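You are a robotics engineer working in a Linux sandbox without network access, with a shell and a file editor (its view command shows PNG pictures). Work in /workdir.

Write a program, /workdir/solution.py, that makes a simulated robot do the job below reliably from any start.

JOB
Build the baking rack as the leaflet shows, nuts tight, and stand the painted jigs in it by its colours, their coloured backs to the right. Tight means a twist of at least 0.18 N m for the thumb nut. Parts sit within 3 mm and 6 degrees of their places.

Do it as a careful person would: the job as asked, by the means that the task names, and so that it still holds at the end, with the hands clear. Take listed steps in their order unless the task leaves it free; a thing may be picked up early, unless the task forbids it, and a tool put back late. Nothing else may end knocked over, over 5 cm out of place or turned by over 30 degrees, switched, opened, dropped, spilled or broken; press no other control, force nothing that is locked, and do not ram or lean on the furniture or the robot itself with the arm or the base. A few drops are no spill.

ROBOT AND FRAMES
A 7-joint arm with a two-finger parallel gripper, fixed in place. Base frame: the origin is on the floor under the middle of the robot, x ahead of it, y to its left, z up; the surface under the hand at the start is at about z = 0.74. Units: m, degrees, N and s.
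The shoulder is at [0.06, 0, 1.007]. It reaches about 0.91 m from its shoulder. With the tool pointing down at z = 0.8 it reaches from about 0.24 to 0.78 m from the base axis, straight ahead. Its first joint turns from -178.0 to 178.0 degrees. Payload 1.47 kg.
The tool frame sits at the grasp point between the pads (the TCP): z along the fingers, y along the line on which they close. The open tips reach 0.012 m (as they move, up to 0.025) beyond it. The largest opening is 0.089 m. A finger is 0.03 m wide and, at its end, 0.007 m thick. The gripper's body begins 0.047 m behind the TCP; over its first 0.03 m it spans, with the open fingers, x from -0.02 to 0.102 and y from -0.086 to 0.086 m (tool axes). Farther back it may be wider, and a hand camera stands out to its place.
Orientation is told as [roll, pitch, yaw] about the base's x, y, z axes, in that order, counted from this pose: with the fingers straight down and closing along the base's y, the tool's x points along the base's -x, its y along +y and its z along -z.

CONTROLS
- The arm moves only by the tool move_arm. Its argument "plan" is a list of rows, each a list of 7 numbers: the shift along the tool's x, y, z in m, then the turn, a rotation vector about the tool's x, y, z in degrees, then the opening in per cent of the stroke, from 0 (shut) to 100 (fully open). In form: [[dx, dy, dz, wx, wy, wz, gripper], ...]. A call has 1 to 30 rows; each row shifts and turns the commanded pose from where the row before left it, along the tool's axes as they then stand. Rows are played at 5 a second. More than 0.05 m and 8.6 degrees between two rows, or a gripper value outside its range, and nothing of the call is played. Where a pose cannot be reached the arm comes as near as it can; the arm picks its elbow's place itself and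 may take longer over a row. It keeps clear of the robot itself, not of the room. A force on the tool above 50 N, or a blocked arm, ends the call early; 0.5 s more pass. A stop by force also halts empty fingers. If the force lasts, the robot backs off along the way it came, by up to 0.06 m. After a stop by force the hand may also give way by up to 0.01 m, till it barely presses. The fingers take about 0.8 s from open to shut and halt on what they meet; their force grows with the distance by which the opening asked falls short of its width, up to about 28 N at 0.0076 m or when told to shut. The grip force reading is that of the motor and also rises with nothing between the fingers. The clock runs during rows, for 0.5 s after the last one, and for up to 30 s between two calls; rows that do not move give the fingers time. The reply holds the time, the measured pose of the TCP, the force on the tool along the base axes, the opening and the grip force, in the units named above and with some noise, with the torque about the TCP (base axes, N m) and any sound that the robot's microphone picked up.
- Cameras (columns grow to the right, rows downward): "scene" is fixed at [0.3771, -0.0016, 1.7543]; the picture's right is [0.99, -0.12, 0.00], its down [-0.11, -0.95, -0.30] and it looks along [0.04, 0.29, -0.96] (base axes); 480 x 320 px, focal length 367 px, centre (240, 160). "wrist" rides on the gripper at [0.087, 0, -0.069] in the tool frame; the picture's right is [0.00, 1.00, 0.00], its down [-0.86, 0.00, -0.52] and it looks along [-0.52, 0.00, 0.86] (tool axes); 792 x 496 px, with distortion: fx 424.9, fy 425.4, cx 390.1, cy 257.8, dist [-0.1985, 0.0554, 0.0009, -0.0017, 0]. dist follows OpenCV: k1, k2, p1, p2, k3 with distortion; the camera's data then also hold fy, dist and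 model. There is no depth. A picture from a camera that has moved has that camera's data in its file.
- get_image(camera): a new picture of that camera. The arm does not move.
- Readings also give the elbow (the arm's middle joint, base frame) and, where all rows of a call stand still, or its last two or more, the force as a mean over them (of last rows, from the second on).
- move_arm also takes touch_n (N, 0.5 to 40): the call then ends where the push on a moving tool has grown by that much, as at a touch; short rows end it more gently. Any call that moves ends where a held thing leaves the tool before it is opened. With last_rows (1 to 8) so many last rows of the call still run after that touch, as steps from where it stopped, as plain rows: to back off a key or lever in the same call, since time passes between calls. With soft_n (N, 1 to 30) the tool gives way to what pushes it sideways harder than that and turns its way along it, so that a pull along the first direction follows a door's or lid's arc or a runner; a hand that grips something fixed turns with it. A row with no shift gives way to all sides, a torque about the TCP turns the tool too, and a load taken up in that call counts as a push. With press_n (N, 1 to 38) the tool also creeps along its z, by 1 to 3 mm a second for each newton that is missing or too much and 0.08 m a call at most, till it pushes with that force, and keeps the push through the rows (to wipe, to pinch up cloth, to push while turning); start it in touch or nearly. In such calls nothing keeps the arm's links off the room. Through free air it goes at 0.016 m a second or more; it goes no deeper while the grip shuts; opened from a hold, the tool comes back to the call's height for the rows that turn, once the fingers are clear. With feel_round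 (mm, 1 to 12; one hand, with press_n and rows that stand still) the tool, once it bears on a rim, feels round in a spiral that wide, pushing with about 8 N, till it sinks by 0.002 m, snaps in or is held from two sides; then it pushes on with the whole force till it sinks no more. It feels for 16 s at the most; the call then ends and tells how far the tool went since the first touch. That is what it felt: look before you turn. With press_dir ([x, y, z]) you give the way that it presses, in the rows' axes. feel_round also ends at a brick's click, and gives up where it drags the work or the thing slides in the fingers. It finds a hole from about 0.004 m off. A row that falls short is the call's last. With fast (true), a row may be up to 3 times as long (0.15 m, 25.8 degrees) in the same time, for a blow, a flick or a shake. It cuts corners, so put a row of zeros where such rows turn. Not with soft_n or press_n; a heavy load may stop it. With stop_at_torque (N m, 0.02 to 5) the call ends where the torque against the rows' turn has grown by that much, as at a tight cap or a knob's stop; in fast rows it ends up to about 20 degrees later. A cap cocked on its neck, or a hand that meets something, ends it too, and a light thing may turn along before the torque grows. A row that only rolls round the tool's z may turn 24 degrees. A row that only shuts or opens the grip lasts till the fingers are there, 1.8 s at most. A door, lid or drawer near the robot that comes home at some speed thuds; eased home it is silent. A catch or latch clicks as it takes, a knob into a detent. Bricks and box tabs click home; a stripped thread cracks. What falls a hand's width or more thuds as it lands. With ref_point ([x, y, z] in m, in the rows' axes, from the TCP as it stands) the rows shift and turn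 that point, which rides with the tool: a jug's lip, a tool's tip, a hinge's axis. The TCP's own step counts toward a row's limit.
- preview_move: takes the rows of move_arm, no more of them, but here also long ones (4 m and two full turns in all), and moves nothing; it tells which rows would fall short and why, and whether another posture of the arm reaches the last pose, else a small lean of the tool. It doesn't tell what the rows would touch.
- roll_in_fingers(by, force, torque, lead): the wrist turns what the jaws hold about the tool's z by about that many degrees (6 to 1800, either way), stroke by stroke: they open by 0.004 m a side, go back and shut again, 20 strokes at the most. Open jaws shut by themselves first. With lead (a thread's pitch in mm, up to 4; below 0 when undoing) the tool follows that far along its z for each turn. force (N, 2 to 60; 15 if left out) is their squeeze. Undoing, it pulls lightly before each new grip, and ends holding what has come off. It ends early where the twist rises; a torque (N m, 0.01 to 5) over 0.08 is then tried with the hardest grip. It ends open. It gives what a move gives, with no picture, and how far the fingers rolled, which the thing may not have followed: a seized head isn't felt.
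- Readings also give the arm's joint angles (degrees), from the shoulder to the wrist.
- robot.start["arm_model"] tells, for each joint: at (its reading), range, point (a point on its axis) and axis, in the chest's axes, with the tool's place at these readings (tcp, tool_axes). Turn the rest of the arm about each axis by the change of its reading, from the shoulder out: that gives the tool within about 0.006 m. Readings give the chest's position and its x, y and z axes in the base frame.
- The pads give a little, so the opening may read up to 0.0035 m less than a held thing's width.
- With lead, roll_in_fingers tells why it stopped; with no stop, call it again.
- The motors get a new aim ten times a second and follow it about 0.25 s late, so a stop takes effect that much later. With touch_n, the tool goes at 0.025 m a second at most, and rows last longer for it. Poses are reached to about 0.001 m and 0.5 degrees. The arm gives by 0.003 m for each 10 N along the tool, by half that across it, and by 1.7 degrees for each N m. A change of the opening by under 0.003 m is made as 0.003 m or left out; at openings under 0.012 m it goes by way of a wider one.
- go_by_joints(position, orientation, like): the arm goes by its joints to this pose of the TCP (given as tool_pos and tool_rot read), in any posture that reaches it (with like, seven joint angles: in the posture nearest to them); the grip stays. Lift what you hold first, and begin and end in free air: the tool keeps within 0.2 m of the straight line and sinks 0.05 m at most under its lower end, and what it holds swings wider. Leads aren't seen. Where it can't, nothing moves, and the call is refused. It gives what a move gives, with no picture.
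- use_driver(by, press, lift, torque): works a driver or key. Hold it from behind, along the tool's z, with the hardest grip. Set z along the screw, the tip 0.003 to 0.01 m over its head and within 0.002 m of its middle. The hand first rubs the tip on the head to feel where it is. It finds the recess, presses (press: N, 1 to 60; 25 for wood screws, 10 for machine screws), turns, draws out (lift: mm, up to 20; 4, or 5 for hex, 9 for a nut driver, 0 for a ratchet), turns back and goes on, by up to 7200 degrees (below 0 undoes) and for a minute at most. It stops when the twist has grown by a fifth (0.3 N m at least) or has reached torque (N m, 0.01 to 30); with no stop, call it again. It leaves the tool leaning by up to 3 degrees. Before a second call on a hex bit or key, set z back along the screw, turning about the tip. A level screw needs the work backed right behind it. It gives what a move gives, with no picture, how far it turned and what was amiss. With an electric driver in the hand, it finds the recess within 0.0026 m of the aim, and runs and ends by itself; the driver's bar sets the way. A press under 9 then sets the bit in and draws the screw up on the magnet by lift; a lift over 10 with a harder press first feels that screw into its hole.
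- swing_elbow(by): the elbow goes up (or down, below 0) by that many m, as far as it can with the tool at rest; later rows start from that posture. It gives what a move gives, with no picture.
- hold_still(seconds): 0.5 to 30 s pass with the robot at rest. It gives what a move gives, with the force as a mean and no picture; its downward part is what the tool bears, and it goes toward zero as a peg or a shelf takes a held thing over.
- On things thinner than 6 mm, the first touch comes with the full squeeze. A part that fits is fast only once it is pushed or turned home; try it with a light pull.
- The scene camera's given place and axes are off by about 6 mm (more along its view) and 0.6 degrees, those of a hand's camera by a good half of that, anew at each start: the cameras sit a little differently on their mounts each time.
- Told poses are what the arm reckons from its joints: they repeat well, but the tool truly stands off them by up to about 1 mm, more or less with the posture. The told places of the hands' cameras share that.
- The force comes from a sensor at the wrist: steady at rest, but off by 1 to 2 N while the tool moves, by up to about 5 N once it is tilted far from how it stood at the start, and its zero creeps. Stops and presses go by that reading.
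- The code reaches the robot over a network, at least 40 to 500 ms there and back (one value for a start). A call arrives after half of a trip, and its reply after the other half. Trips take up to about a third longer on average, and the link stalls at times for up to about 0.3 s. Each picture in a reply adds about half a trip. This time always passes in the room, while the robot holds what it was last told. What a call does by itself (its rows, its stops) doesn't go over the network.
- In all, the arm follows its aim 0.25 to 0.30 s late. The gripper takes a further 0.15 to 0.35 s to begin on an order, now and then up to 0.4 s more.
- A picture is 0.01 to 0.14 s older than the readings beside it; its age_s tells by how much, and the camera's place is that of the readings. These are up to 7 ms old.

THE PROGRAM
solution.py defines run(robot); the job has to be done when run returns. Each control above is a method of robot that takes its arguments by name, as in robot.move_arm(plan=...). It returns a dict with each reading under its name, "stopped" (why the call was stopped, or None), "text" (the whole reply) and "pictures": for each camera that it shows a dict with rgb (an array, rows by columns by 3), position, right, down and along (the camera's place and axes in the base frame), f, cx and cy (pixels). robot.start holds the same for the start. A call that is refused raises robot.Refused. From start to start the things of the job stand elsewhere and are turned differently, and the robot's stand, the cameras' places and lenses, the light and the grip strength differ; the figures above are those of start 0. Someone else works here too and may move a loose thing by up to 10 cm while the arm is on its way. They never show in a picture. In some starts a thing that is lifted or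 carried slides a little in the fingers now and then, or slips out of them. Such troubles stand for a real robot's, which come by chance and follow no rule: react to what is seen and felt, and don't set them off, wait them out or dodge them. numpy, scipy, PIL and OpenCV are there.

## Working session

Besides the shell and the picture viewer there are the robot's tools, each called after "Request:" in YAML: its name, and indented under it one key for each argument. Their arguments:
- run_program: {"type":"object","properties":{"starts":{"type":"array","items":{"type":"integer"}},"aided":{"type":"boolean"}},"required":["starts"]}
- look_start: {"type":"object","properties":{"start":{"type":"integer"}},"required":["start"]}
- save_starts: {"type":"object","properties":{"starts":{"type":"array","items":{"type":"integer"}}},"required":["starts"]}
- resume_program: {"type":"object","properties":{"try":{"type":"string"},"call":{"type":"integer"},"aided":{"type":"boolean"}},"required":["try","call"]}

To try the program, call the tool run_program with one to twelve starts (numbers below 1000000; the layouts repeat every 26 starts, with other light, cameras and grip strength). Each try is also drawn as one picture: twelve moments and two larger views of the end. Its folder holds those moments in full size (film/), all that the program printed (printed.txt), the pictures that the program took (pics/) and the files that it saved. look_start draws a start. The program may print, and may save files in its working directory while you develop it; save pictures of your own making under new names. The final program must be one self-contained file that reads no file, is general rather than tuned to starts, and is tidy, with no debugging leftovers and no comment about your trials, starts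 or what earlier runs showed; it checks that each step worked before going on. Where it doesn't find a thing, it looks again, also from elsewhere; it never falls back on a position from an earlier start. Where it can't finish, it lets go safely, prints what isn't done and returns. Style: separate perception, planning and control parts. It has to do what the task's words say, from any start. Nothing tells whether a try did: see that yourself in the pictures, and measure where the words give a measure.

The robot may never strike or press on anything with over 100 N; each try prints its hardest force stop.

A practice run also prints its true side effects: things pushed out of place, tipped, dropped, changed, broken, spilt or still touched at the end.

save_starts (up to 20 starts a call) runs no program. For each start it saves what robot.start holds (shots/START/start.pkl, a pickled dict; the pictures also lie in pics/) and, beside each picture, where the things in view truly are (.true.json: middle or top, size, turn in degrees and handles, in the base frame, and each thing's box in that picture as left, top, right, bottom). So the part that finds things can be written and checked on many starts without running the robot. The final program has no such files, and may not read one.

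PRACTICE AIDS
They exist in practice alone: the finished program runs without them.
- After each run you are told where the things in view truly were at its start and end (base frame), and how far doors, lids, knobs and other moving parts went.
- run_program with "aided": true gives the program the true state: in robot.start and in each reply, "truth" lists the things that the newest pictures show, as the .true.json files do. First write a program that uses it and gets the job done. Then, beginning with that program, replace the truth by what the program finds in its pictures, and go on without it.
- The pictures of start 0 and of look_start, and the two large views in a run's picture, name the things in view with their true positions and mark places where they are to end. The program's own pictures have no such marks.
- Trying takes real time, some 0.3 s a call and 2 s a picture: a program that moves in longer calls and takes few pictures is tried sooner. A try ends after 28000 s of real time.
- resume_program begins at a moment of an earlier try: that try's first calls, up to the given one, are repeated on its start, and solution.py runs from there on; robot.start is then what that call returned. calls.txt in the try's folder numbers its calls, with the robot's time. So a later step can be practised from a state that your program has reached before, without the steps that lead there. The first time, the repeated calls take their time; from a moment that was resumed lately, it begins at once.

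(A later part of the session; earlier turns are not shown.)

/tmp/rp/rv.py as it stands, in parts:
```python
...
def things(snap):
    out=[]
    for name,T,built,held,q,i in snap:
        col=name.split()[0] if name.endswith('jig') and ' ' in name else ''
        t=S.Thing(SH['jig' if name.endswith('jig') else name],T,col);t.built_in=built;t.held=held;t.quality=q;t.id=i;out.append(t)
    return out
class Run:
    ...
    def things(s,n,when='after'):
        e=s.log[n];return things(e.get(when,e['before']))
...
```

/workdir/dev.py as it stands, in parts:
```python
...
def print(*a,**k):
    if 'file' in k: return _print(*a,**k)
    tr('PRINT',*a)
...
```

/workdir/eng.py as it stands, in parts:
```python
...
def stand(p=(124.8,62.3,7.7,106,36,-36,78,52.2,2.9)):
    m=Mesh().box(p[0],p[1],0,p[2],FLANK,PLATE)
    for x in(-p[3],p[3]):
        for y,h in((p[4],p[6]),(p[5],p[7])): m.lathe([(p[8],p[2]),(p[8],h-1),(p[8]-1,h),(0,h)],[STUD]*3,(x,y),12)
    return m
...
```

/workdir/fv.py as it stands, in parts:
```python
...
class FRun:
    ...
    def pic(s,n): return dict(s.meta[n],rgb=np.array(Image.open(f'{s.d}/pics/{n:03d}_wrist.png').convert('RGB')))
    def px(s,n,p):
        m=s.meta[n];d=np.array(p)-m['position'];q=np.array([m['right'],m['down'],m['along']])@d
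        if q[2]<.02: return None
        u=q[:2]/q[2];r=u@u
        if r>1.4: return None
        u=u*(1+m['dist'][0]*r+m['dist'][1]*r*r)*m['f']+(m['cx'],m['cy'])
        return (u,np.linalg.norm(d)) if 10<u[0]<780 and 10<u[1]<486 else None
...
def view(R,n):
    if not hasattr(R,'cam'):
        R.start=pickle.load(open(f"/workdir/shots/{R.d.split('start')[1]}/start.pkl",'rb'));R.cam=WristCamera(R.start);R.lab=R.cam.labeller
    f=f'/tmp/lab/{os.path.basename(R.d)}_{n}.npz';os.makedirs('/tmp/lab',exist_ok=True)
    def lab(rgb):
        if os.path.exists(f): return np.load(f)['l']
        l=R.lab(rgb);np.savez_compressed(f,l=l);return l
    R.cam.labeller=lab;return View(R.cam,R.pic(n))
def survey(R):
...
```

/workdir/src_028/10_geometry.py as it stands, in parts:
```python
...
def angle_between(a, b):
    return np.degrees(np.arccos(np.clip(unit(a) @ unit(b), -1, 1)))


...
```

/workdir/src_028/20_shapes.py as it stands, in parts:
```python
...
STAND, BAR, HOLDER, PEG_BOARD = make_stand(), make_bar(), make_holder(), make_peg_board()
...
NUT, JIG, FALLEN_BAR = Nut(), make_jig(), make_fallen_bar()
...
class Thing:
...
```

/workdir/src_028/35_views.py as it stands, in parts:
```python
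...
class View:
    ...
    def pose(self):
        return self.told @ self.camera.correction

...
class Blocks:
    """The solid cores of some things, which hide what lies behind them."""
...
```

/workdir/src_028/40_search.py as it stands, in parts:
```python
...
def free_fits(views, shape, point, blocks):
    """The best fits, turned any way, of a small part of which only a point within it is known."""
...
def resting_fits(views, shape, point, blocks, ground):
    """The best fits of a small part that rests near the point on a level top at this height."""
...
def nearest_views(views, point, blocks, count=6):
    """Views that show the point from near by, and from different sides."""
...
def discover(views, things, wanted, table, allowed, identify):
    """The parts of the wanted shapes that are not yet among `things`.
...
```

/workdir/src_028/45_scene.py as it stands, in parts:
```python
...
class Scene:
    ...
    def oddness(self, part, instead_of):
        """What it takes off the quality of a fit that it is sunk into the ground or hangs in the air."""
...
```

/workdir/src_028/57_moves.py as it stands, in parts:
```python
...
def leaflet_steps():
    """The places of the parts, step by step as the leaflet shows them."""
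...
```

```bash
cd /workdir; cat > a300b.py <<'E'
from fv import *
R=FRun('28_300');sc,kin=survey(R);steps=leaflet_steps();sc.things=[t for t in sc.things if t.shape is not BAR]
for p in itertools.chain(*steps):
    if not any(k in p.name for k in ('jig','front right nut')): p.part=Thing(p.shape,sc.stand.pose@p.pose,p.colour);p.part.built_in=True;sc.things.append(p.part)
c=np.array((.543,.157,.752));L=[n for n in R.ids[1:] if 1385<R.t[n]<1600 and (x:=R.px(n,c)) and x[1]<.36];print(L);T=[];U=[]
PAL=np.random.default_rng(1).integers(0,255,(22,3)).astype('u1');PAL[12]=(255,0,0);PAL[13]=(0,255,0);PAL[8]=0;PAL[1]=(200,160,100);PAL[4]=(120,120,120);PAL[14]=(255,255,255);PAL[6]=(0,0,255);PAL[5]=(0,255,255)
for n in L[:12]:
    v=view(R,n);u,d=R.px(n,c);k=65/(.025/d*425);M=np.array([[k,0,65-k*u[0]],[0,k,65-k*u[1]]])
    T.append(np.vstack([cv2.warpAffine(R.pic(n)['rgb'],M,(130,130)),cv2.warpAffine(PAL[v.labels[0]],M,(130,130),flags=0)]))
cv2.imwrite('crop.png',np.hstack(T)[...,::-1])
for t0,t1 in((1385,1400),(1420,1490)):
    V=[view(R,n) for n in L if t0<R.t[n]<t1];B=Blocks(sc.things);near=nearest_views(V,c,B);print(len(V),len(near))
    for name,F in(('rest',resting_fits(near,NUT,c,B,sc.table)),('free',free_fits(near,NUT,c,B))):
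        for p,e in F: print(name,((p[:3,3]-c)*1e3).round(1),round(angle_between(p[:3,2],Z)),'q%.2f seen %d odd %.2f'%(e.quality,e.seen,sc.oddness(Thing(NUT,p),None)))
    print([(t.name,t.centre,t.quality) for t in discover(V,sc.things,[NUT],sc.table,sc.in_work_area,sc.identify)])
E
timeout 300 python a300b.py; tail -14 src/40_search.py; sed -n 222,250p src/20_shapes.py; sed -n 118,240p src/35_views.py
```

```text
[510, 513, 515, 521, 523, 525, 533, 535, 537, 547, 549, 558, 560, 562, 564, 570, 572, 574, 584, 586, 588, 594, 596, 598, 607, 609, 611, 621, 623]
3 3
rest [ 2.3  1.  -5.3] 0 q-0.11 seen 362 odd 0.00
rest [ 1.6 -0.9 -2.5] 46 q-0.26 seen 208 odd 0.00
rest [ 1.5 -0.7 -0.3] 90 q-0.12 seen 224 odd 0.00
rest [ 0.3  1.3 -5.3] 180 q0.02 seen 367 odd 0.00
free [-1.5 -2.1 -3.3] 37 q-0.04 seen 205 odd 0.00
free [-0.1  2.6 -6.3] 64 q-0.01 seen 189 odd 0.39
free [-1.1  2.9 -6.6] 70 q0.05 seen 194 odd 0.40
[]
11 6
rest [ 1.8  1.2 -5.3] 0 q-0.13 seen 711 odd 0.00
rest [-4.8 -4.1 -2.5] 46 q-0.22 seen 396 odd 0.00
rest [ 0.5 -0.1 -0.3] 90 q-0.19 seen 450 odd 0.00
rest [-1.6  0.1 -5.3] 180 q-0.19 seen 709 odd 0.00
free [-0.6 -1.4 -6. ] 65 q0.16 seen 401 odd 0.37
free [ 0.  -3.   2.6] 55 q-0.11 seen 447 odd 0.17
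free [ 0.6  0.8 -4.2] 40 q-0.16 seen 395 odd 0.02
[]
                break
            point = points[scores.argmax()]
            near = nearest_views(views, point, blocks)
            thing = identify(shapes, point, near, blocks)
            apart = all(distance(thing.centre, other.centre) > 0.008 for other in things + found
                        if other.shape in SMALL_PARTS)
            filled = give_depth(near, point) and share_showing(thing.shape.body, near, thing, blocks) > 0.8
            if thing.quality > GOOD_FIT - 0.17 * filled and apart:
                found.append(thing)
            else:
                refuted.append(point)
    return found




def make_spacer(name, length):
    end = length / 2 - 0.2
    profile = [(0, -end), (3.2, -end), (7.05, -end), (7.05, end), (3.2, end), (0, end)]
    shape = Shape(name, BRASS | BRASS_END | HOLE)
    shape.length = length
    shape.solid((0, 0, 0), (6.5, 6.5, length / 2 + 1))
    return shape.lathe(profile, [HOLE, BRASS_END, BRASS, BRASS_END, HOLE]).finish(2)


class Nut(Shape):
    """A knurled disc on a collar. Its flat faces are told from the knurl only when they are level."""

    def __init__(self):
        super().__init__("nut", KNURL | NUT_TOP | HOLE)
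        profile = [(0, -7.4), (2.9, -7.4), (7, -7.4), (7, -2.1), (12.1, -2.1), (12.4, -1.5),
                   (12.4, 6.8), (12.1, 7.4), (2.9, 7.4), (0, 7.4)]
        self.lathe(profile, [HOLE] + [NUT_TOP] * 3 + [KNURL] * 3 + [NUT_TOP, HOLE], count=24)
        self.solid((0, 0, 2.5), (11, 11, 6)).finish(2.5)
        self.length, self.mark_labels[:] = NUT_HEIGHT, self.body

    def outline(self, eye, up=Z):
        points, tangents, inward, labels = super().outline(eye)
        rays = points - eye
        at_disc = points + rays * (-1.5 * MM - points[:, 2:]) / rays[:, 2:]
        rim = (points[:, 2] > -2.2 * MM) & (np.hypot(*points[:, :2].T) > 9 * MM)
        keep = np.where(labels == self.body, rim | (np.hypot(*at_disc[:, :2].T) > 12.4 * MM), abs(up[2]) > 0.85)
        return points[keep], tangents[keep], inward[keep], labels[keep]

@dataclass
class Evidence:
    """How the edges in the pictures bear on a pose."""
    normal: np.ndarray = field(default_factory=lambda: np.zeros((6, 6)))    # of least squares
    pull: np.ndarray = field(default_factory=lambda: np.zeros(6))
    seen: float = 0                               # edge samples in plain view
    support: float = 0                            # those that were found, less those refuted

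    def __add__(self, other):
        return Evidence(self.normal + other.normal, self.pull + other.pull, self.seen + other.seen,
                        self.support + other.support)

    @property
    def quality(self):
        return self.support / (self.seen + 5)


def gather_evidence(view, shape, place, reach, blocks=None, pivot=None):
    """Looks for each edge of the shape up to `reach` pixels to either side of its place."""
    pivot = place[:3, 3] if pivot is None else pivot
    points, tangents, inward, labels = shape.outline(apply(inverse(place), view.eye), place[2, :3])
    points, tangents, inward = apply(place, points), tangents @ place[:3, :3].T, inward @ place[:3, :3].T
    if shape is OPEN_FINGERS:
        pixels, seen = view.project(points)
    else:
        pixels, seen = view.unhidden(points, blocks)
    if not seen.any():
        return Evidence()
    points, pixels, labels = points[seen], pixels[seen], labels[seen]
    nudges = np.stack([tangents[seen], inward[seen], *np.tile(np.eye(3)[:, None], (1, len(points), 1))])
    moves = (view.project(points + 1e-5 * nudges)[0] - pixels) / 1e-5
    outward = unit(moves[0] @ np.array([[0, 1], [-1, 0]]))
    outward *= np.where((outward * moves[1]).sum(axis=1) > 0, -1, 1)[:, None]

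    steps = np.arange(-reach - 2, reach + 3)
    bloom = OUTLINE_BLOOM * (labels == shape.body) * (shape in SMALL_PARTS)
    line = pixels[:, None] + outward[:, None] * (steps + bloom[:, None])[..., None]
    belief = view.belief(labels[:, None], line)
    signal = np.where((labels == WIRE)[:, None], 3 * np.gradient(belief, axis=1), 2 * belief - 1)
    before, after = signal[:, 1:-2], signal[:, 2:-1]
    strength = np.minimum(np.maximum(before, signal[:, :-3]), -np.minimum(after, signal[:, 3:]))
    crossing = (before > 0) & (after <= 0) & (strength > 0.2)
    if shape is not OPEN_FINGERS:
        crossing &= view.label_at(line[:, 3:]) != FINGER
    offsets = np.where(crossing, steps[1:-2] + before / np.maximum(before - after, 1e-6), 1e3)
    nearest = np.arange(len(points)), np.abs(offsets).argmin(axis=1)
    offset, strength = offsets[nearest], np.clip(strength[nearest], 0, 1) * crossing[nearest]

    slope = (moves[2:] * outward).sum(axis=2).T
    jacobian = np.hstack([slope, np.cross(points - pivot, slope)])
    weight = 0.2 * strength / (1 + (3 * offset / reach) ** 2) ** 2
    found = np.abs(offset) < np.maximum(1.3, 0.6 * MM * np.linalg.norm(slope, axis=1))
    refuted = ~found & (belief[:, reach] < 0.5) & (labels != WIRE)
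    return Evidence(jacobian.T @ (jacobian * weight[:, None]), jacobian.T @ (weight * offset),
                    len(points), found.sum() - 0.5 * refuted.sum())


def trust(shift, turn, axes=np.eye(3)):
    """The weight of a belief about a pose that is good to these spreads along and about the axes."""
    spreads = np.concatenate([np.broadcast_to(shift, 3), np.radians(np.broadcast_to(turn, 3))])
    both = np.kron(np.eye(2), axes)
    return both @ np.diag(spreads ** -2.0) @ both.T


def offset_between(place, origin):
    return np.concatenate([place[:3, 3] - origin[:3, 3], rotvec(place[:3, :3] @ origin[:3, :3].T)])


def stepped(place, step):
    return pose(twist(step)[:3, :3] @ place[:3, :3], place[:3, 3] + step[:3])


LOOSELY = trust(8 * MM, 20)
SAME_HEIGHT = trust((8 * MM, 8 * MM, 0.3 * MM), (2, 2, 20))
LEVEL = trust((15 * MM, 15 * MM, 1.5 * MM), (0.2, 0.2, 10))


def fit(views, shape, start, prior=LOOSELY, reaches=(8, 6, 4, 3, 3), blocks=None, riders=()):
    """The pose near `start` at which the shape's edges meet those in the views, and the evidence.

    `riders` are further shapes that move with it, each with its pose in the frame of the first."""
    place, evidence = start, Evidence()
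    for reach in reaches:
        evidence = sum((gather_evidence(view, member, place @ offset, reach, blocks, place[:3, 3])
                        for view in views for member, offset in ((shape, np.eye(4)), *riders)), Evidence())
        pull = evidence.pull - prior @ offset_between(place, start)
        place = stepped(place, np.linalg.solve(evidence.normal + prior, pull))
    return place, evidence


def calibrate(camera, views, things, reaches):
    """Finds how the camera truly sits on the hand, from the open fingers and from large things."""
    starts, size = [thing.pose for thing in things], 6 + 6 * len(things)
    mount_prior = trust(10 * MM, 0.6 if things else 0.01)
    for reach in reaches:
        normal, pull = np.zeros((size, size)), np.zeros(size)
        normal[:6, :6] = mount_prior
        pull[:6] = -mount_prior @ offset_between(camera.correction, np.eye(4))
        for view in views:
            sights = [(OPEN_FINGERS, view.tool, 0)]
            sights += [(thing.shape, thing.pose, 6 + 6 * k) for k, thing in enumerate(things)]
            for shape, place, column in sights:
                evidence = gather_evidence(view, shape, place, reach)
                axes = view.told[:3, :3]
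                effect = np.zeros((6, size))      # on the thing's place as the camera sees it
                effect[:, :6] = -np.kron(np.eye(2), axes)
                effect[:3, 3:6] = -np.cross(axes.T, place[:3, 3] - view.eye).T
                if column:
                    effect[:, column:column + 6] = np.eye(6)
                share = 1 if column else 1 / len(views)
                normal += share * effect.T @ evidence.normal @ effect
                pull += share * effect.T @ evidence.pull
        for k, (thing, start) in enumerate(zip(things, starts)):
            span = slice(6 + 6 * k, 12 + 6 * k)
            normal[span, span] += LEVEL
            pull[span] -= LEVEL @ offset_between(thing.pose, start)
        step = np.linalg.solve(normal, pull).reshape(-1, 6)
        camera.correction = stepped(camera.correction, step[0])
        for thing, own in zip(things, step[1:]):
            thing.pose = stepped(thing.pose, own)
```

View /workdir/crop.png

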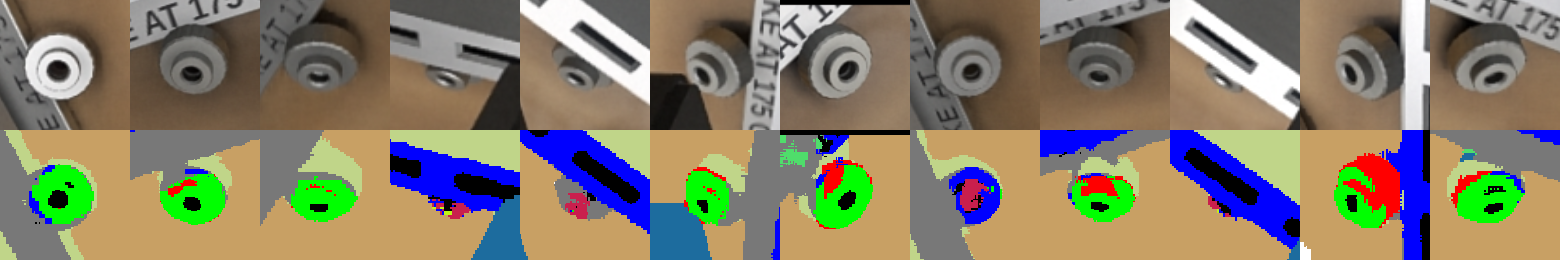

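```bash
cd /workdir; cat lab4.py; cat train.py | head -120; grep -n "GOOD_FIT =" src/*; history 2>/dev/null | tail -3; ls data* -d; head -5 train6.log
```

```text
"""lab4.py RUN... : labels for pictures with a jig on its back -> data/bRUN_n.npz"""
from lab2 import *
def jp(u,r):
    R=S.rot(S.Y,u['tilt'])@S.rot(S.Z,r);return S.pose(S.rot(S.Z,u['yaw']-S.heading(R[:,0]))@R,u['centre'])
def refine(R,u,ns):
    c=np.array(u['centre']);ok=[n for n in ns if R.view(n,False).project(c[None])[1][0]]
    ns=sorted(ok,key=lambda n:S.distance(R.view(n,False).eye,c))[:24:3];vs=[R.view(n) for n in ns];res=[]
    for r in np.arange(-30,31,2.):
        T=jp(u,r);w=S.apply(T,S.JIG.wire);s=0
        for v in vs:
            px,k=v.project(w);s+=((v.label_at(px)&S.WIRE!=0)*k).sum()
        res.append((s+S.match_faces(vs,S.JIG,T[None,:3,:3],T[None,:3,3],None)[0],r))
    s,r=max(res);T=jp(u,r);G=[]
    for n in ns:
        a=cv2.GaussianBlur(np.log(R.rgb(n).astype('f4')+16),(0,0),.9);G.append([np.dstack(np.gradient(a[...,k])[::-1]).astype('f4') for k in range(3)])
    def score(T):
        tot=n=0
        for v,g in zip(vs,G):
            P,Tn,_,L=S.JIG.outline(S.apply(S.inverse(T),v.eye));k=L!=S.WIRE;p=S.apply(T,P[k]);px,ok=v.project(p);t=S.unit(v.project(p+1e-4*Tn[k]@T[:3,:3].T)[0]-px)[ok];px=px[ok].astype('f4')
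            if len(px)<5: continue
            e=[cv2.remap(x,px[None,:,0],px[None,:,1],cv2.INTER_LINEAR)[0] for x in g];tot+=np.tanh(np.max([np.abs(x[:,0]*t[:,1]-x[:,1]*t[:,0]) for x in e],0)/.04).sum();n+=len(px)
            px,ok=v.project(S.apply(T,S.JIG.wire));tot+=.5*((v.label_at(px)&S.WIRE!=0)*ok).sum();n+=.5*ok.sum()
        return tot/(n+20)
    sc=np.r_[[.0006]*3,np.radians([1,1,1])];x=np.zeros(6);f=lambda x:score(S.stepped(T,x*sc))-.003*(x**2).sum();b=b0=f(x)
    for st in(1,1,.5,.5,.25):
        for k in range(6):
            for d in(1,-1):
                y=x+d*st*np.eye(6)[k]
                if (c:=f(y))>b: x,b=y,c
    print('  ',R.d[-12:],u['centre'],'roll',r,round(b0,2),round(b,2),x,flush=True);return S.stepped(T,x*sc)
def go(r):
    R=rv.Run(r);R.new=True;R.layout=int(R.d.split('start')[1])%26;out=A[R.layout or 100];N=min(len(R.log),len(R.files));c={}
    key=lambda u:(tuple(u['centre']),u['yaw'],u['tilt'])
    for n in range(N):
        for u in R.log[n]['truth'] or []:
            if 'jig' in u['name'] and .769<u['centre'][2]<.774 and 74<u['tilt']<85 and np.ptp(u['foot_top_z'])>.035: c.setdefault(key(u),(u,[]))[1].append(n)
    P={k:refine(R,u,ns) for k,(u,ns) in c.items() if len(ns)>2};keep=[];k=0
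    for n in range(N):
        e=R.log[n];tr=[dict(u) for u in e['truth'] or []];v=R.view(n,False);js=[]
        for u in tr:
            if 'jig' in u['name'] and key(u) in P: u['done']=1;js.append(S.Thing(S.JIG,P[key(u)],u['name'].split()[0]))
        if not any(v.project(S.apply(j.pose,S.JIG.marks))[1].mean()>.5 and S.distance(v.eye,j.centre)<.42 for j in js): continue
        if any(S.distance(e['tool'][:3,3],R.log[m]['tool'][:3,3])<.012 and S.turn_between(e['tool'],R.log[m]['tool'])<7 for m in keep): continue
        keep.append(n);ths=R.things(max(n,19));ths=[t for t in ths if not(t.shape is S.JIG and not t.held and t.quality<.5 and any(S.distance(t.centre,j.centre)<.03 for j in js))]
        rgb,lab,f=one(R,n,out,ths,tr,[(FR.M['jig'],j.pose,FR.COL[j.colour]) for j in js])
        px=v.project(js[0].centre[None])[0][0]
        if f<.7: np.savez_compressed(f'data/b{r}_{n}.npz',rgb=rgb,lab=lab,at=px);k+=1
    print(r,N,len(keep),k,flush=True)
if __name__=='__main__':
    import multiprocessing as mp;mp.Pool(2).map(go,sys.argv[1:],1)
import os,sys
os.environ['OPENBLAS_NUM_THREADS']='1';os.environ['OMP_NUM_THREADS']='1'
import numpy as np,cv2,glob,pickle,time
cv2.setNumThreads(1)
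from scipy.linalg.blas import sgemm
W_=(8,16,32,48,64);NC=22;HEAD=16;f4=np.float32
def prep(rgb):
    a=np.log(rgb.astype(f4)+16);l=a.mean(-1);return np.stack([(l-4.6)*1.5,(a[...,0]-a[...,2])*2-.5,(2*a[...,1]-a[...,0]-a[...,2])*3],-1)
def shapes():
    S={'c0':(27,W_[0])}
    for k in range(1,5): S[f'd{k}']=(4*W_[k-1],W_[k]);S[f'c{k}']=(9*W_[k],W_[k])
    for k in(3,2,1): S[f'u{k}']=(W_[k+1],W_[k]);S[f'e{k}']=(9*W_[k],W_[k])
    S['u0']=(W_[1],4*HEAD);S['s0']=(W_[0],HEAD);S['o']=(HEAD,NC);return S
def init():
    r=np.random.default_rng(0);P={}
    for k,(a,b) in shapes().items(): P[k]=(r.normal(size=(a,b))*np.sqrt((.4 if k[0] in'ce' and k!='c0' else 1.2)/a)).astype(f4);P[k+'b']=np.zeros(b,f4)
    return P
def rows3(x):
    B,H,W,C=x.shape;p=np.zeros((H+2,B,W+2,C),f4);p[1:-1,:,1:-1]=x.transpose(1,0,2,3)
    return np.ascontiguousarray(np.lib.stride_tricks.as_strided(p,(H+2,B,W,3*C),p.strides)).reshape(-1,3*C)
def conv(x,w):
    B,H,W,C=x.shape;r=rows3(x);n=B*H*W;s=B*W;w=w.reshape(3,3*C,-1);o=r[:n]@w[0]
    for k in(1,2): sgemm(1.,w[k].T,r[k*s:k*s+n].T,1.,o.T,overwrite_c=1)
    return o.reshape(H,B,W,-1).transpose(1,0,2,3),r
def convb(g,w,r,need=True):
    B,H,W,D=g.shape;n=B*H*W;s=B*W;gt=np.ascontiguousarray(g.transpose(1,0,2,3)).reshape(n,D);gw=np.vstack([r[k*s:k*s+n].T@gt for k in range(3)])
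    if not need: return None,gw
    return conv(g,np.ascontiguousarray(w.reshape(3,3,-1,D)[::-1,::-1].transpose(0,1,3,2)).reshape(9*D,-1))[0],gw
def s2d(x): B,H,W,C=x.shape;return x.reshape(B,H//2,2,W//2,2*C).transpose(0,1,3,2,4).reshape(B,H//2,W//2,4*C)
def d2s(x): B,H,W,C=x.shape;return x.reshape(B,H,W,2,C//2).transpose(0,1,3,2,4).reshape(B,2*H,2*W,C//4)
def mm(x,w): return (x.reshape(-1,x.shape[-1])@w).reshape(*x.shape[:-1],-1)
def up(x): return x.repeat(2,1).repeat(2,2)
def down(g): g=g[:,::2]+g[:,1::2];return g[:,:,::2]+g[:,:,1::2]
def relu(x): return np.maximum(x,0,out=x)
def fl(x): return x.reshape(-1,x.shape[-1])
def csum(g): g=fl(g);return np.ones(len(g),f4)@g
def forward(P,x,sel=None):
    K={};y,K['rc0']=conv(x,P['c0']);a=[relu(np.ascontiguousarray(y)+P['c0b'])]
    def res(h,n):
        y,K['r'+n]=conv(h,P[n]);K['h'+n]=h;o=h+y;o+=P[n+'b'];K['o'+n]=relu(o);return o
    for k in range(1,5):
        K[f's{k}']=s2d(a[-1]);a.append(res(relu(mm(K[f's{k}'],P[f'd{k}'])+P[f'd{k}b']),f'c{k}'))
    b=a[4]
    for k in(3,2,1):
        K[f'b{k}']=b;b=res(relu(up(mm(b,P[f'u{k}'])+P[f'u{k}b'])+a[k]),f'e{k}')
    K['b0']=b;h=fl(d2s(mm(b,P['u0'])+P['u0b']));a0=fl(a[0])
    if sel is not None: h=h[sel];a0=a0[sel]
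    h=relu(h+a0@P['s0']);K.update(a=a,h=h,a0=a0);return h@P['o']+P['ob'],K
def backward(P,K,g,sel):
    G={};a=K['a'];G['o']=K['h'].T@g;G['ob']=csum(g);g=(g@P['o'].T)*(K['h']>0);G['s0']=K['a0'].T@g;G['s0b']=0*P['s0b']
    full=np.zeros((a[0].size//W_[0],HEAD),f4);full[sel]=g;g0=g@P['s0'].T;g=s2d(full.reshape(*a[0].shape[:3],HEAD))
    G['u0']=fl(K['b0']).T@fl(g);G['u0b']=csum(g);g=mm(g,P['u0'].T);skip={}
    def res(g,n):
        g=g*(K['o'+n]>0);gx,G[n]=convb(g,P[n],K['r'+n]);G[n+'b']=csum(g);g+=gx;g*=K['h'+n]>0;return g
    for k in(1,2,3):
        skip[k]=g=res(g,f'e{k}');g=down(g);G[f'u{k}']=fl(K[f'b{k}']).T@fl(g);G[f'u{k}b']=csum(g);g=mm(g,P[f'u{k}'].T)
    for k in(4,3,2,1):
        g=res(g+skip[k] if k<4 else g,f'c{k}');G[f'd{k}']=fl(K[f's{k}']).T@fl(g);G[f'd{k}b']=csum(g);g=np.ascontiguousarray(d2s(mm(g,P[f'd{k}'].T)))
    fl(g)[sel]+=g0;g*=a[0]>0;G['c0']=convb(g,P['c0'],K['rc0'],False)[1];G['c0b']=csum(g);return G
def predict(P,rgb):
    x=prep(np.pad(rgb,((0,0),(4,4),(0,0)),'edge'))[None];z=forward(P,x)[0].reshape(496,800,NC)[:,4:-4];z=np.exp(z-z.max(2,keepdims=True));return z/z.sum(2,keepdims=True)
SETS=np.zeros((256,NC),f4);SETS[np.arange(NC),np.arange(NC)]=1;SETS[22,:4]=1
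CW=np.ones(256,f4);CW[[8,9,10,11,12,13,14,15,17,18,19,20]]=3;CW[16]=5;CW[255]=0
FOCUS={0:.3,1:.5,2:.5,3:.5,4:1,5:.7,6:1.3,7:.3,8:1,9:1.3,10:1.5,11:.5,12:1.5,13:.6,14:1.5,16:1,17:.5,18:1,19:.4,20:.4,21:.7,22:.9}
class Data:
    def __init__(s,files):
        s.f=files;s.r=np.random.default_rng();s.pool=[s.load() for _ in range(45)]
    def read(s):
        if s.r.random()<.003: s.f=glob.glob('data/*.npz')
        u=s.r.random();kind='j' if u<.47 else 'f' if u<.62 else 'b' if u<.77 else '';fs=[f for f in s.f if (f[5] if f[5] in 'jfb' else '')==kind];s.kind=kind
        try: d=np.load(fs[s.r.integers(len(fs))]);s.at=d['at'] if kind=='b' else None;return d['rgb'],d['lab']
        except Exception: return s.read()
    def load(s):
        rgb,lab=s.read();sub=lab[::3,::3];n=np.bincount(sub.ravel(),minlength=256)
        w=np.zeros(256)
        for k,v in FOCUS.items(): w[k]=v/(n[k]+40)
        if s.kind=='f': w[6]*=7;w[4]*=2.5
        p=np.cumsum(w[sub].ravel());i=np.searchsorted(p,s.r.random(200)*p[-1]);pts=np.c_[i%sub.shape[1],i//sub.shape[1]]*3
        if s.kind=='b': pts[:170]=np.clip(s.at,0,(791,495))
        return rgb,lab,pts
    def crop(s,S):
        r=s.r;rgb,lab,pts=s.pool[r.integers(len(s.pool))];c=pts[r.integers(200)]+r.uniform(-.35,.35,2)*S
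        if r.random()<.3:
            A=np.diag([r.choice([-1,1]),1.]) if r.random()<.6 else np.array([[0,r.choice([-1,1])],[r.choice([-1,1]),0.]]);c=np.floor(c)+.5
        else:
            a=r.uniform(0,6.283);sc=np.exp(r.uniform(-.5,.45));A=sc*np.array([[np.cos(a),-np.sin(a)],[np.sin(a),np.cos(a)]])@np.diag([r.choice([-1,1])*np.exp(r.normal()*.06),1])
        Mx=np.c_[A,c-A@[(S-1)/2,(S-1)/2]];x=cv2.warpAffine(rgb,Mx,(S,S),flags=cv2.INTER_CUBIC|16,borderMode=cv2.BORDER_REPLICATE).astype(f4);y=cv2.warpAffine(lab,Mx,(S,S),flags=cv2.INTER_NEAREST|16,borderValue=255)
        if r.random()<.35: x=cv2.GaussianBlur(x,(0,0),r.uniform(.4,1.2))
        m=x.mean(2,keepdims=True);x=np.maximum(m+(x-m)*f4(r.uniform(.87,1.15)),0)
        x=((x/128)**f4(np.exp(r.normal()*.09)))*(128*np.exp(r.normal()*.2+r.normal(size=3)*[.04,.02,.05])).astype(f4)
        if r.random()<.5: x+=r.standard_normal((S,S,3 if r.random()<.5 else 1),f4)*f4(r.uniform(0,4))
        edge=cv2.morphologyEx(y,cv2.MORPH_GRADIENT,np.ones((5,5)))>0
        return prep(x.clip(0,255)),y,CW[y]*np.where(edge,f4(3),f4(1))
    def batch(s,B,S):
        if s.r.random()<.25: s.pool[s.r.integers(len(s.pool))]=s.load()
        return [np.array(v) for v in zip(*[s.crop(S) for _ in range(B)])]
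def widen(O):
    P=init();S=shapes();Wo=(8,O['d1'].shape[1],O['d2'].shape[1],O['d3'].shape[1],O['d4'].shape[1])
    if Wo==W_: return O
    for k,(a,b) in S.items():
        t=9 if k[0] in 'ce' and k!='c0' else 4 if k[0]=='d' else 1
        n=P[k].reshape(t,a//t,b);o=O[k].reshape(t,-1,O[k].shape[1]);n[:,:,:o.shape[2]]=0;n[:,:o.shape[1],:o.shape[2]]=o;n[:,:,o.shape[2]:]*=.6;P[k+'b'][:len(O[k+'b'])]=O[k+'b']
    return P
if __name__=='__main__':
    import mmap
    out,steps,lr0=sys.argv[1],float(sys.argv[2]),float(sys.argv[3]);P=widen(pickle.load(open(sys.argv[4],'rb')))
    N=sum(v.size for v in P.values());print(N);buf=np.frombuffer(mmap.mmap(-1,4*N+4),f4);at=1
    for k in P: v=buf[at:at+P[k].size].reshape(P[k].shape);v[:]=P[k];P[k]=v;at+=v.size
    main=os.fork()>0
    D=Data(sorted(glob.glob('data/*.npz')));m={k:0*v for k,v in P.items()};v2={k:0*v for k,v in P.items()};it=0;acc=[];last=time.time();E={k:v.copy() for k,v in P.items()}
    T0=time.time()
    while (f:=(time.time()-T0)/60/steps)<1:
        x,y,w=D.batch(3,128);y=y.ravel();w=w.ravel();pr=np.minimum(1,w*.1);sel=np.where(D.r.random(len(w),f4)<pr)[0];ws=(w[sel]/pr[sel]);ws/=ws.sum()
        z,K=forward(P,x,sel);p=np.exp(z-z.max(1,keepdims=True));p/=p.sum(1,keepdims=True);q=p*SETS[y[sel]]+f4(1e-12)*SETS[y[sel]];sq=q.sum(1,keepdims=True)
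        G=backward(P,K,(p-q/sq)*ws[:,None],sel);it+=1;buf[0]+=1;acc.append(-(np.log(sq[:,0])*ws).sum())
        gn=np.sqrt(sum((g*g).sum() for g in G.values()));cl=min(1,1.5/gn);lr=lr0*min(1,it/200)*(min(1,(1-f)/.6)*.99+.01)
        if not np.isfinite(gn): continue
        for k in P:
            g=G[k]*cl;m[k]+=.1*(g-m[k]);v2[k]+=.01*(g*g-v2[k]);P[k]-=(lr*(m[k]/(np.sqrt(v2[k]/(1-.99**it))+1e-7)+.02*P[k])).astype(f4)
            if main and it%4==0: E[k]+=f4(.008)*(P[k]-E[k])
src/20_shapes.py:308:GOOD_FIT = 0.35                                   # the least quality of a fit that counts as found
data
129830
3506 0.16 0.5817 3.37
4652 0.31 0.5757 6.5
8365 0.47 0.5511 3.11
14086 0.63 0.5414 2.26
```

```bash
cd /workdir; cat lab2.py; tail -8 train.py; cat lab3.py | head -50; ls data | cut -c1 | sort | uniq -c; grep -n "^def \|^M=\|^M =\|^COL" frender.py fr.py 2>/dev/null | head -30
```

```text
"""lab2.py RUN... : training labels from job runs -> data/jRUN_n.npz"""
import os,sys;os.environ['OPENBLAS_NUM_THREADS']='1'
import numpy as np,cv2,pickle,json
cv2.setNumThreads(1)
import rv,sol as S,eng,fitrest as FR
from labels import ANY,PEGBOX
import types;TP=types.ModuleType('tp');TP.__dict__.update(S.__dict__);exec(open('tpose.py').read(),TP.__dict__)
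KEY={'stand':'stand','bar':'bar','holder':'holder','peg board':'board','short spacer':'short','long spacer':'long','nut':'nut','jig':'jig'}
A=pickle.load(open('fit2.pkl','rb'));pic0=rv.START['pictures']['wrist']
def mid(t): return S.apply(t.pose,(0,0,{S.BAR:.014,S.STAND:.039}.get(t.shape,0)))
def tname(t): return {S.BAR:'slotted bar',S.STAND:'baking stand',S.NUT:'thumb nut'}.get(t.shape,t.name.replace('jig','bait fish jig'))
def one(R,n,out,ths,truth,extra=()):
    v=R.view(n);P=v.pose;rgb=R.rgb(n);w=R.log[n]['width']
    c=eng.Cam(dict(pic0,rgb=rgb,position=P[:3,3],right=P[:3,0],down=P[:3,1],along=P[:3,2]))
    F=FR.tableframe(out);g=FR.ground(c,F);lab=np.full((496,792),eng.TABLE,'u1');u,vv=g[...,0],g[...,1]
    lab[(u<-.324)|(vv<-.25)|(u>.38)|(vv>.125)&(u>-.23)|(vv>.27)]=ANY;lab[(u<-.345)|(vv<-.27)&(u<.5)]=eng.REST
    if R.layout==5: lab[:]=ANY
    dep=np.full((496,792),9,'f4');ids=np.full((496,792),255,'u1');ign=[]
    for k,T,sc in out:
        if k=='leaflet': eng.render(c,FR.M[k],T,lab,dep)
        if k=='board2':
            if sc>.15: eng.render(c,FR.M[k],T,lab,dep);eng.render(c,PEGBOX,T,lab,dep)
            else: eng.render(c,eng.Mesh().box(90,150,0,55,ANY,ANY),T,lab,dep)
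        if k=='board': eng.render(c,FR.M[k],T,lab,dep)
    good=[]
    for t in ths:
        if t.shape.name not in KEY or t.shape is S.PEG_BOARD: continue
        small=t.shape in S.SMALL_PARTS
        if small and not v.project(S.apply(t.pose,t.shape.marks[::9]))[1].any(): good.append(t);continue
        first=any(S.distance(T[:3,3],t.pose[:3,3])<.0015 and s>.45 and (t.shape is not S.JIG or S.turn_between(T,t.pose)<20) for k,T,s in out)
        B=S.Blocks([o for o in ths if o is not t])
        pri=S.trust(.0006,2.5 if t.shape is S.JIG else 1 if small else .2) if not t.built_in else S.trust(.0007,4 if t.shape is S.JIG else 1.5 if small else .3)
        us=[x for x in truth if x['name']==tname(t)];x=min(us,key=lambda x:S.distance(x['centre'],mid(t)),default=None)
        d=S.distance(x['centre'],mid(t)) if x else None;sure=False
        if t.shape is S.JIG and x and d<.012:
            if t.held: P,c_=TP.held_pose(x,v.tool,R.log[n]['hold'] if R.new else S.on_facet(R.log[n]['hold'],1 if R.log[n]['hold'][1,2]<0 else -1) if S.by_the_edges(R.log[n]['hold']) else R.log[n]['hold'])
            else: P,c_=TP.tpose(x,t.pose,S.trust(.01,3))
            if c_<12 and (t.held or first or x['tilt']<12 or t.quality>.5 and x['centre'][2]<.7465): t.pose=P;sure=True;d=0;pri=S.trust(.0004,1.2)
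        T,e=S.fit([v],t.shape,t.pose,pri,(5,4,3),B)
        agree=d is not None and d<.0022 and (not(t.held or t.built_in) or abs(min(x['tilt'],180-x['tilt'])-min(a:=S.angle_between(t.pose[:3,2],S.Z),180-a))<4)
        ok=sure or first and (d is None or d<.003 or d>.02) or agree and (t.built_in or t.held and t.shape is not S.JIG or not small or abs(t.pose[2,2])>.985 and e.quality>.3) or t.built_in and (d is None or d>.02) or e.quality>.55 or t.held and t.shape is S.NUT and e.quality>.2
        if not ok:
            ign.append((t.pose[:3,3],.047 if t.shape is S.JIG else .03 if small else 1));continue
        good.append(t);eng.render(c,FR.M[KEY[t.shape.name]],T if e.quality>.35 else t.pose,lab,dep,ids,1 if t.held else 0,FR.COL.get(t.colour,eng.BLUE))
    for m,T,*col in extra: eng.render(c,m,T,lab,dep,ids,0,*col)
    for x in truth:
        if not x.get('done') and not any(tname(t)==x['name'] and S.distance(mid(t),x['centre'])<.004 for t in good) and max(x['size'])<.3 and any(k in x['name'] for k in('jig','spacer','thumb','slotted','stand')): ign.append((np.array(x['centre']),max(x['size'])/2+.008))
    ray=S.unit(eng.rays(c))
    for p,r in ign: lab[np.linalg.norm(np.cross(ray,(p-c.p)@c.R),axis=2)<r]=255
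    fm=v.labels[0]==21;k,lb=cv2.connectedComponents(fm.astype('u1'));fm=np.isin(lb,[j for j in set(lb[-1]) if j]);fm[:270]=0
    held=(ids==1);l2=np.zeros_like(lab);eng.render(c,eng.fingers((14.3,.8,0,14.7,0,7.8),w),v.tool,l2,dep);pads=l2==21
    fm=(fm&~(held&~pads))|(cv2.erode(pads.astype('u1'),np.ones((5,5)))>0)
    lab[fm]=21;return rgb,lab,(lab==255).mean()
def go(r,most=140):
    R=rv.Run(r);R.new=int(r.split('_')[0])>18;R.layout=int(R.d.split('start')[1])%26;out=A[R.layout or 100];N=min(len(R.log),len(R.files))
    n0=next(n for n in range(N) if 'after' not in R.log[n] or R.log[n]['t']>R.log[0]['t'] and R.log[n]['caller']!='views_of');keep=[]
    for n in range(N):
        e=R.log[n]
        if not any(S.distance(e['tool'][:3,3],R.log[m]['tool'][:3,3])<.02 and S.turn_between(e['tool'],R.log[m]['tool'])<10 and n-m<40 for m in keep): keep.append(n)
    if len(keep)>most: keep=sorted(np.random.default_rng(0).choice(keep,most,False))
    k=0
    for n in keep:
        ths=R.things(n0,'before') if n<n0 else R.things(n)
        if sum(t.shape in S.PART_COUNTS for t in ths)<20: continue
        rgb,lab,f=one(R,n,out,ths,R.log[n]['truth'] or [])
        if f<.5: np.savez_compressed(f'data/j{r}_{n}.npz',rgb=rgb,lab=lab);k+=1
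    print(r,N,len(keep),k,flush=True)
if __name__=='__main__':
    import multiprocessing as mp;mp.Pool(2).map(go,sys.argv[1:],1)
        G=backward(P,K,(p-q/sq)*ws[:,None],sel);it+=1;buf[0]+=1;acc.append(-(np.log(sq[:,0])*ws).sum())
        gn=np.sqrt(sum((g*g).sum() for g in G.values()));cl=min(1,1.5/gn);lr=lr0*min(1,it/200)*(min(1,(1-f)/.6)*.99+.01)
        if not np.isfinite(gn): continue
        for k in P:
            g=G[k]*cl;m[k]+=.1*(g-m[k]);v2[k]+=.01*(g*g-v2[k]);P[k]-=(lr*(m[k]/(np.sqrt(v2[k]/(1-.99**it))+1e-7)+.02*P[k])).astype(f4)
            if main and it%4==0: E[k]+=f4(.008)*(P[k]-E[k])
        if main and time.time()-last>300: last=time.time();print(int(buf[0]),round(float(f),2),np.mean(acc).round(4),round(float(gn),2),flush=True);acc=[];pickle.dump(E,open(out,'wb'));pickle.dump({k:v.copy() for k,v in P.items()},open('raw.pkl','wb'))
    if main: pickle.dump(E,open(out,'wb'));print('done',buf[0],np.mean(acc))
"""lab3.py RUN... : labels for pictures with a fallen bar -> data/fRUN_n.npz"""
from lab2 import *
import copy
B=eng.bar().done(2)
def mesh(T):
    m=copy.copy(B);F=np.array(B.F);N=S.unit(np.cross(F[:,2]-F[:,0],F[:,3]-F[:,1]))@T[:3,:3].T
    m.L=[l if l==eng.HOLE else eng.BAR if n[2]>.5 else eng.FLANK for l,n in zip(B.L,N)];return m
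def bpose(u,s,x): return S.stepped(S.flat_pose(*u['centre'],u['yaw']),np.r_[x[:3]*1e-3,0,0,np.radians(x[3])])@S.pose(S.rot(S.X,s*u['tilt']))@S.pose(p=-.014*S.Z)
def score(T,VG):
    tot=n=0
    for v,G in VG:
        e=S.apply(S.inverse(T),v.eye);f=((B.N*S.unit(e-B.P)[:,None]).sum(2)>.05).any(1)&((np.abs((B.N[:,0]*B.N[:,1]).sum(1))<.5)|(B.lab[:,0]!=B.lab[:,1]))
        p=S.apply(T,B.P[f]);px,ok=v.project(p);q=v.project(p+1e-4*B.T[f]@T[:3,:3].T)[0];t=S.unit(q-px)[ok];px=px[ok].astype('f4')
        if len(px)<5: continue
        g=cv2.remap(G,px[None,:,0],px[None,:,1],cv2.INTER_LINEAR)[0];tot+=np.tanh(np.abs(g[:,0]*t[:,1]-g[:,1]*t[:,0])/.03).sum();n+=len(px)
    return tot/(n+20)
def refine(R,u,ns):
    ns=sorted(ns,key=lambda n:S.distance(R.view(n,False).eye,u['centre'])+(not R.view(n,False).project(np.array([u['centre']]))[1][0]))[:6];VG=[]
    for n in ns:
        a=cv2.GaussianBlur(np.log(R.rgb(n).astype('f4').mean(2)+16),(0,0),.9);VG.append((R.view(n,False),np.dstack(np.gradient(a)[::-1]).astype('f4')))
    res=[]
    for s in(1,-1):
        f=lambda x:score(bpose(u,s,x),VG)-.004*(x**2/[.5,.5,.2,.15]).sum();x=np.zeros(4);b=f(x)
        for st in(.5,.5,.25,.25,.12):
            for k in range(4):
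                for d in(1,-1):
                    y=x+d*st*np.eye(4)[k]*(.5 if k==3 else 1)
                    if (c:=f(y))>b: x,b=y,c
        res.append((b,s,x))
    res.sort(key=lambda r:-r[0]);print('  ',R.d[-12:],u['centre'],u['tilt'],len(ns),round(res[0][0],2),round(res[1][0],2),res[0][2],flush=True)
    return bpose(u,*res[0][1:]) if res[0][0]>res[1][0]+.04 else None
def go(r):
    R=rv.Run(r);R.new=True;R.layout=int(R.d.split('start')[1])%26;out=A[R.layout or 100];N=min(len(R.log),len(R.files));c={}
    key=lambda u:(tuple(u['centre']),u['yaw'],u['tilt'])
    for n in range(N):
        for u in R.log[n]['truth'] or []:
            z=np.ptp(u['foot_top_z'])*1e3 if 'slotted' in u['name'] else 0;a=np.radians(u.get('tilt',0))
            if z and u['tilt']>40 and z<28*abs(np.cos(a))+18*np.sin(a)+2: c.setdefault(key(u),(u,[]))[1].append(n)
    P={k:refine(R,u,ns) for k,(u,ns) in list(c.items())[:9] if len(ns)>2};keep=[];k=0
    for n in range(N):
        e=R.log[n];tr=[dict(u) for u in e['truth'] or []];ex=[];v=R.view(n,False)
        for u in tr:
            if 'slotted' in u['name'] and P.get(key(u)) is not None: u['done']=1;ex.append((mesh(P[key(u)]),P[key(u)]))
        if not any(v.project(S.apply(T,B.P))[1].mean()>.25 for m,T in ex): continue
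        if any(S.distance(e['tool'][:3,3],R.log[m]['tool'][:3,3])<.02 and S.turn_between(e['tool'],R.log[m]['tool'])<10 and key2==[key(u) for u in tr if u.get('done')] for m,key2 in keep): continue
        keep.append((n,[key(u) for u in tr if u.get('done')]))
        ths=[t for t in R.things(n) if t.shape not in S.BARS or t.shape is S.BAR and any('slotted' in u['name'] and u['tilt']<5 and S.distance(mid(t),u['centre'])<.004 for u in tr)]
        rgb,lab,f=one(R,n,out,ths,tr,ex)
        if f<.6: np.savez_compressed(f'data/f{r}_{n}.npz',rgb=rgb,lab=lab);k+=1
    print(r,N,len(keep),k,flush=True)
    227 1
    129 2
     10 3
     20 4
     19 5
     19 6
     20 7
     19 8
     19 9
    282 b
    460 f
   3378 j
```

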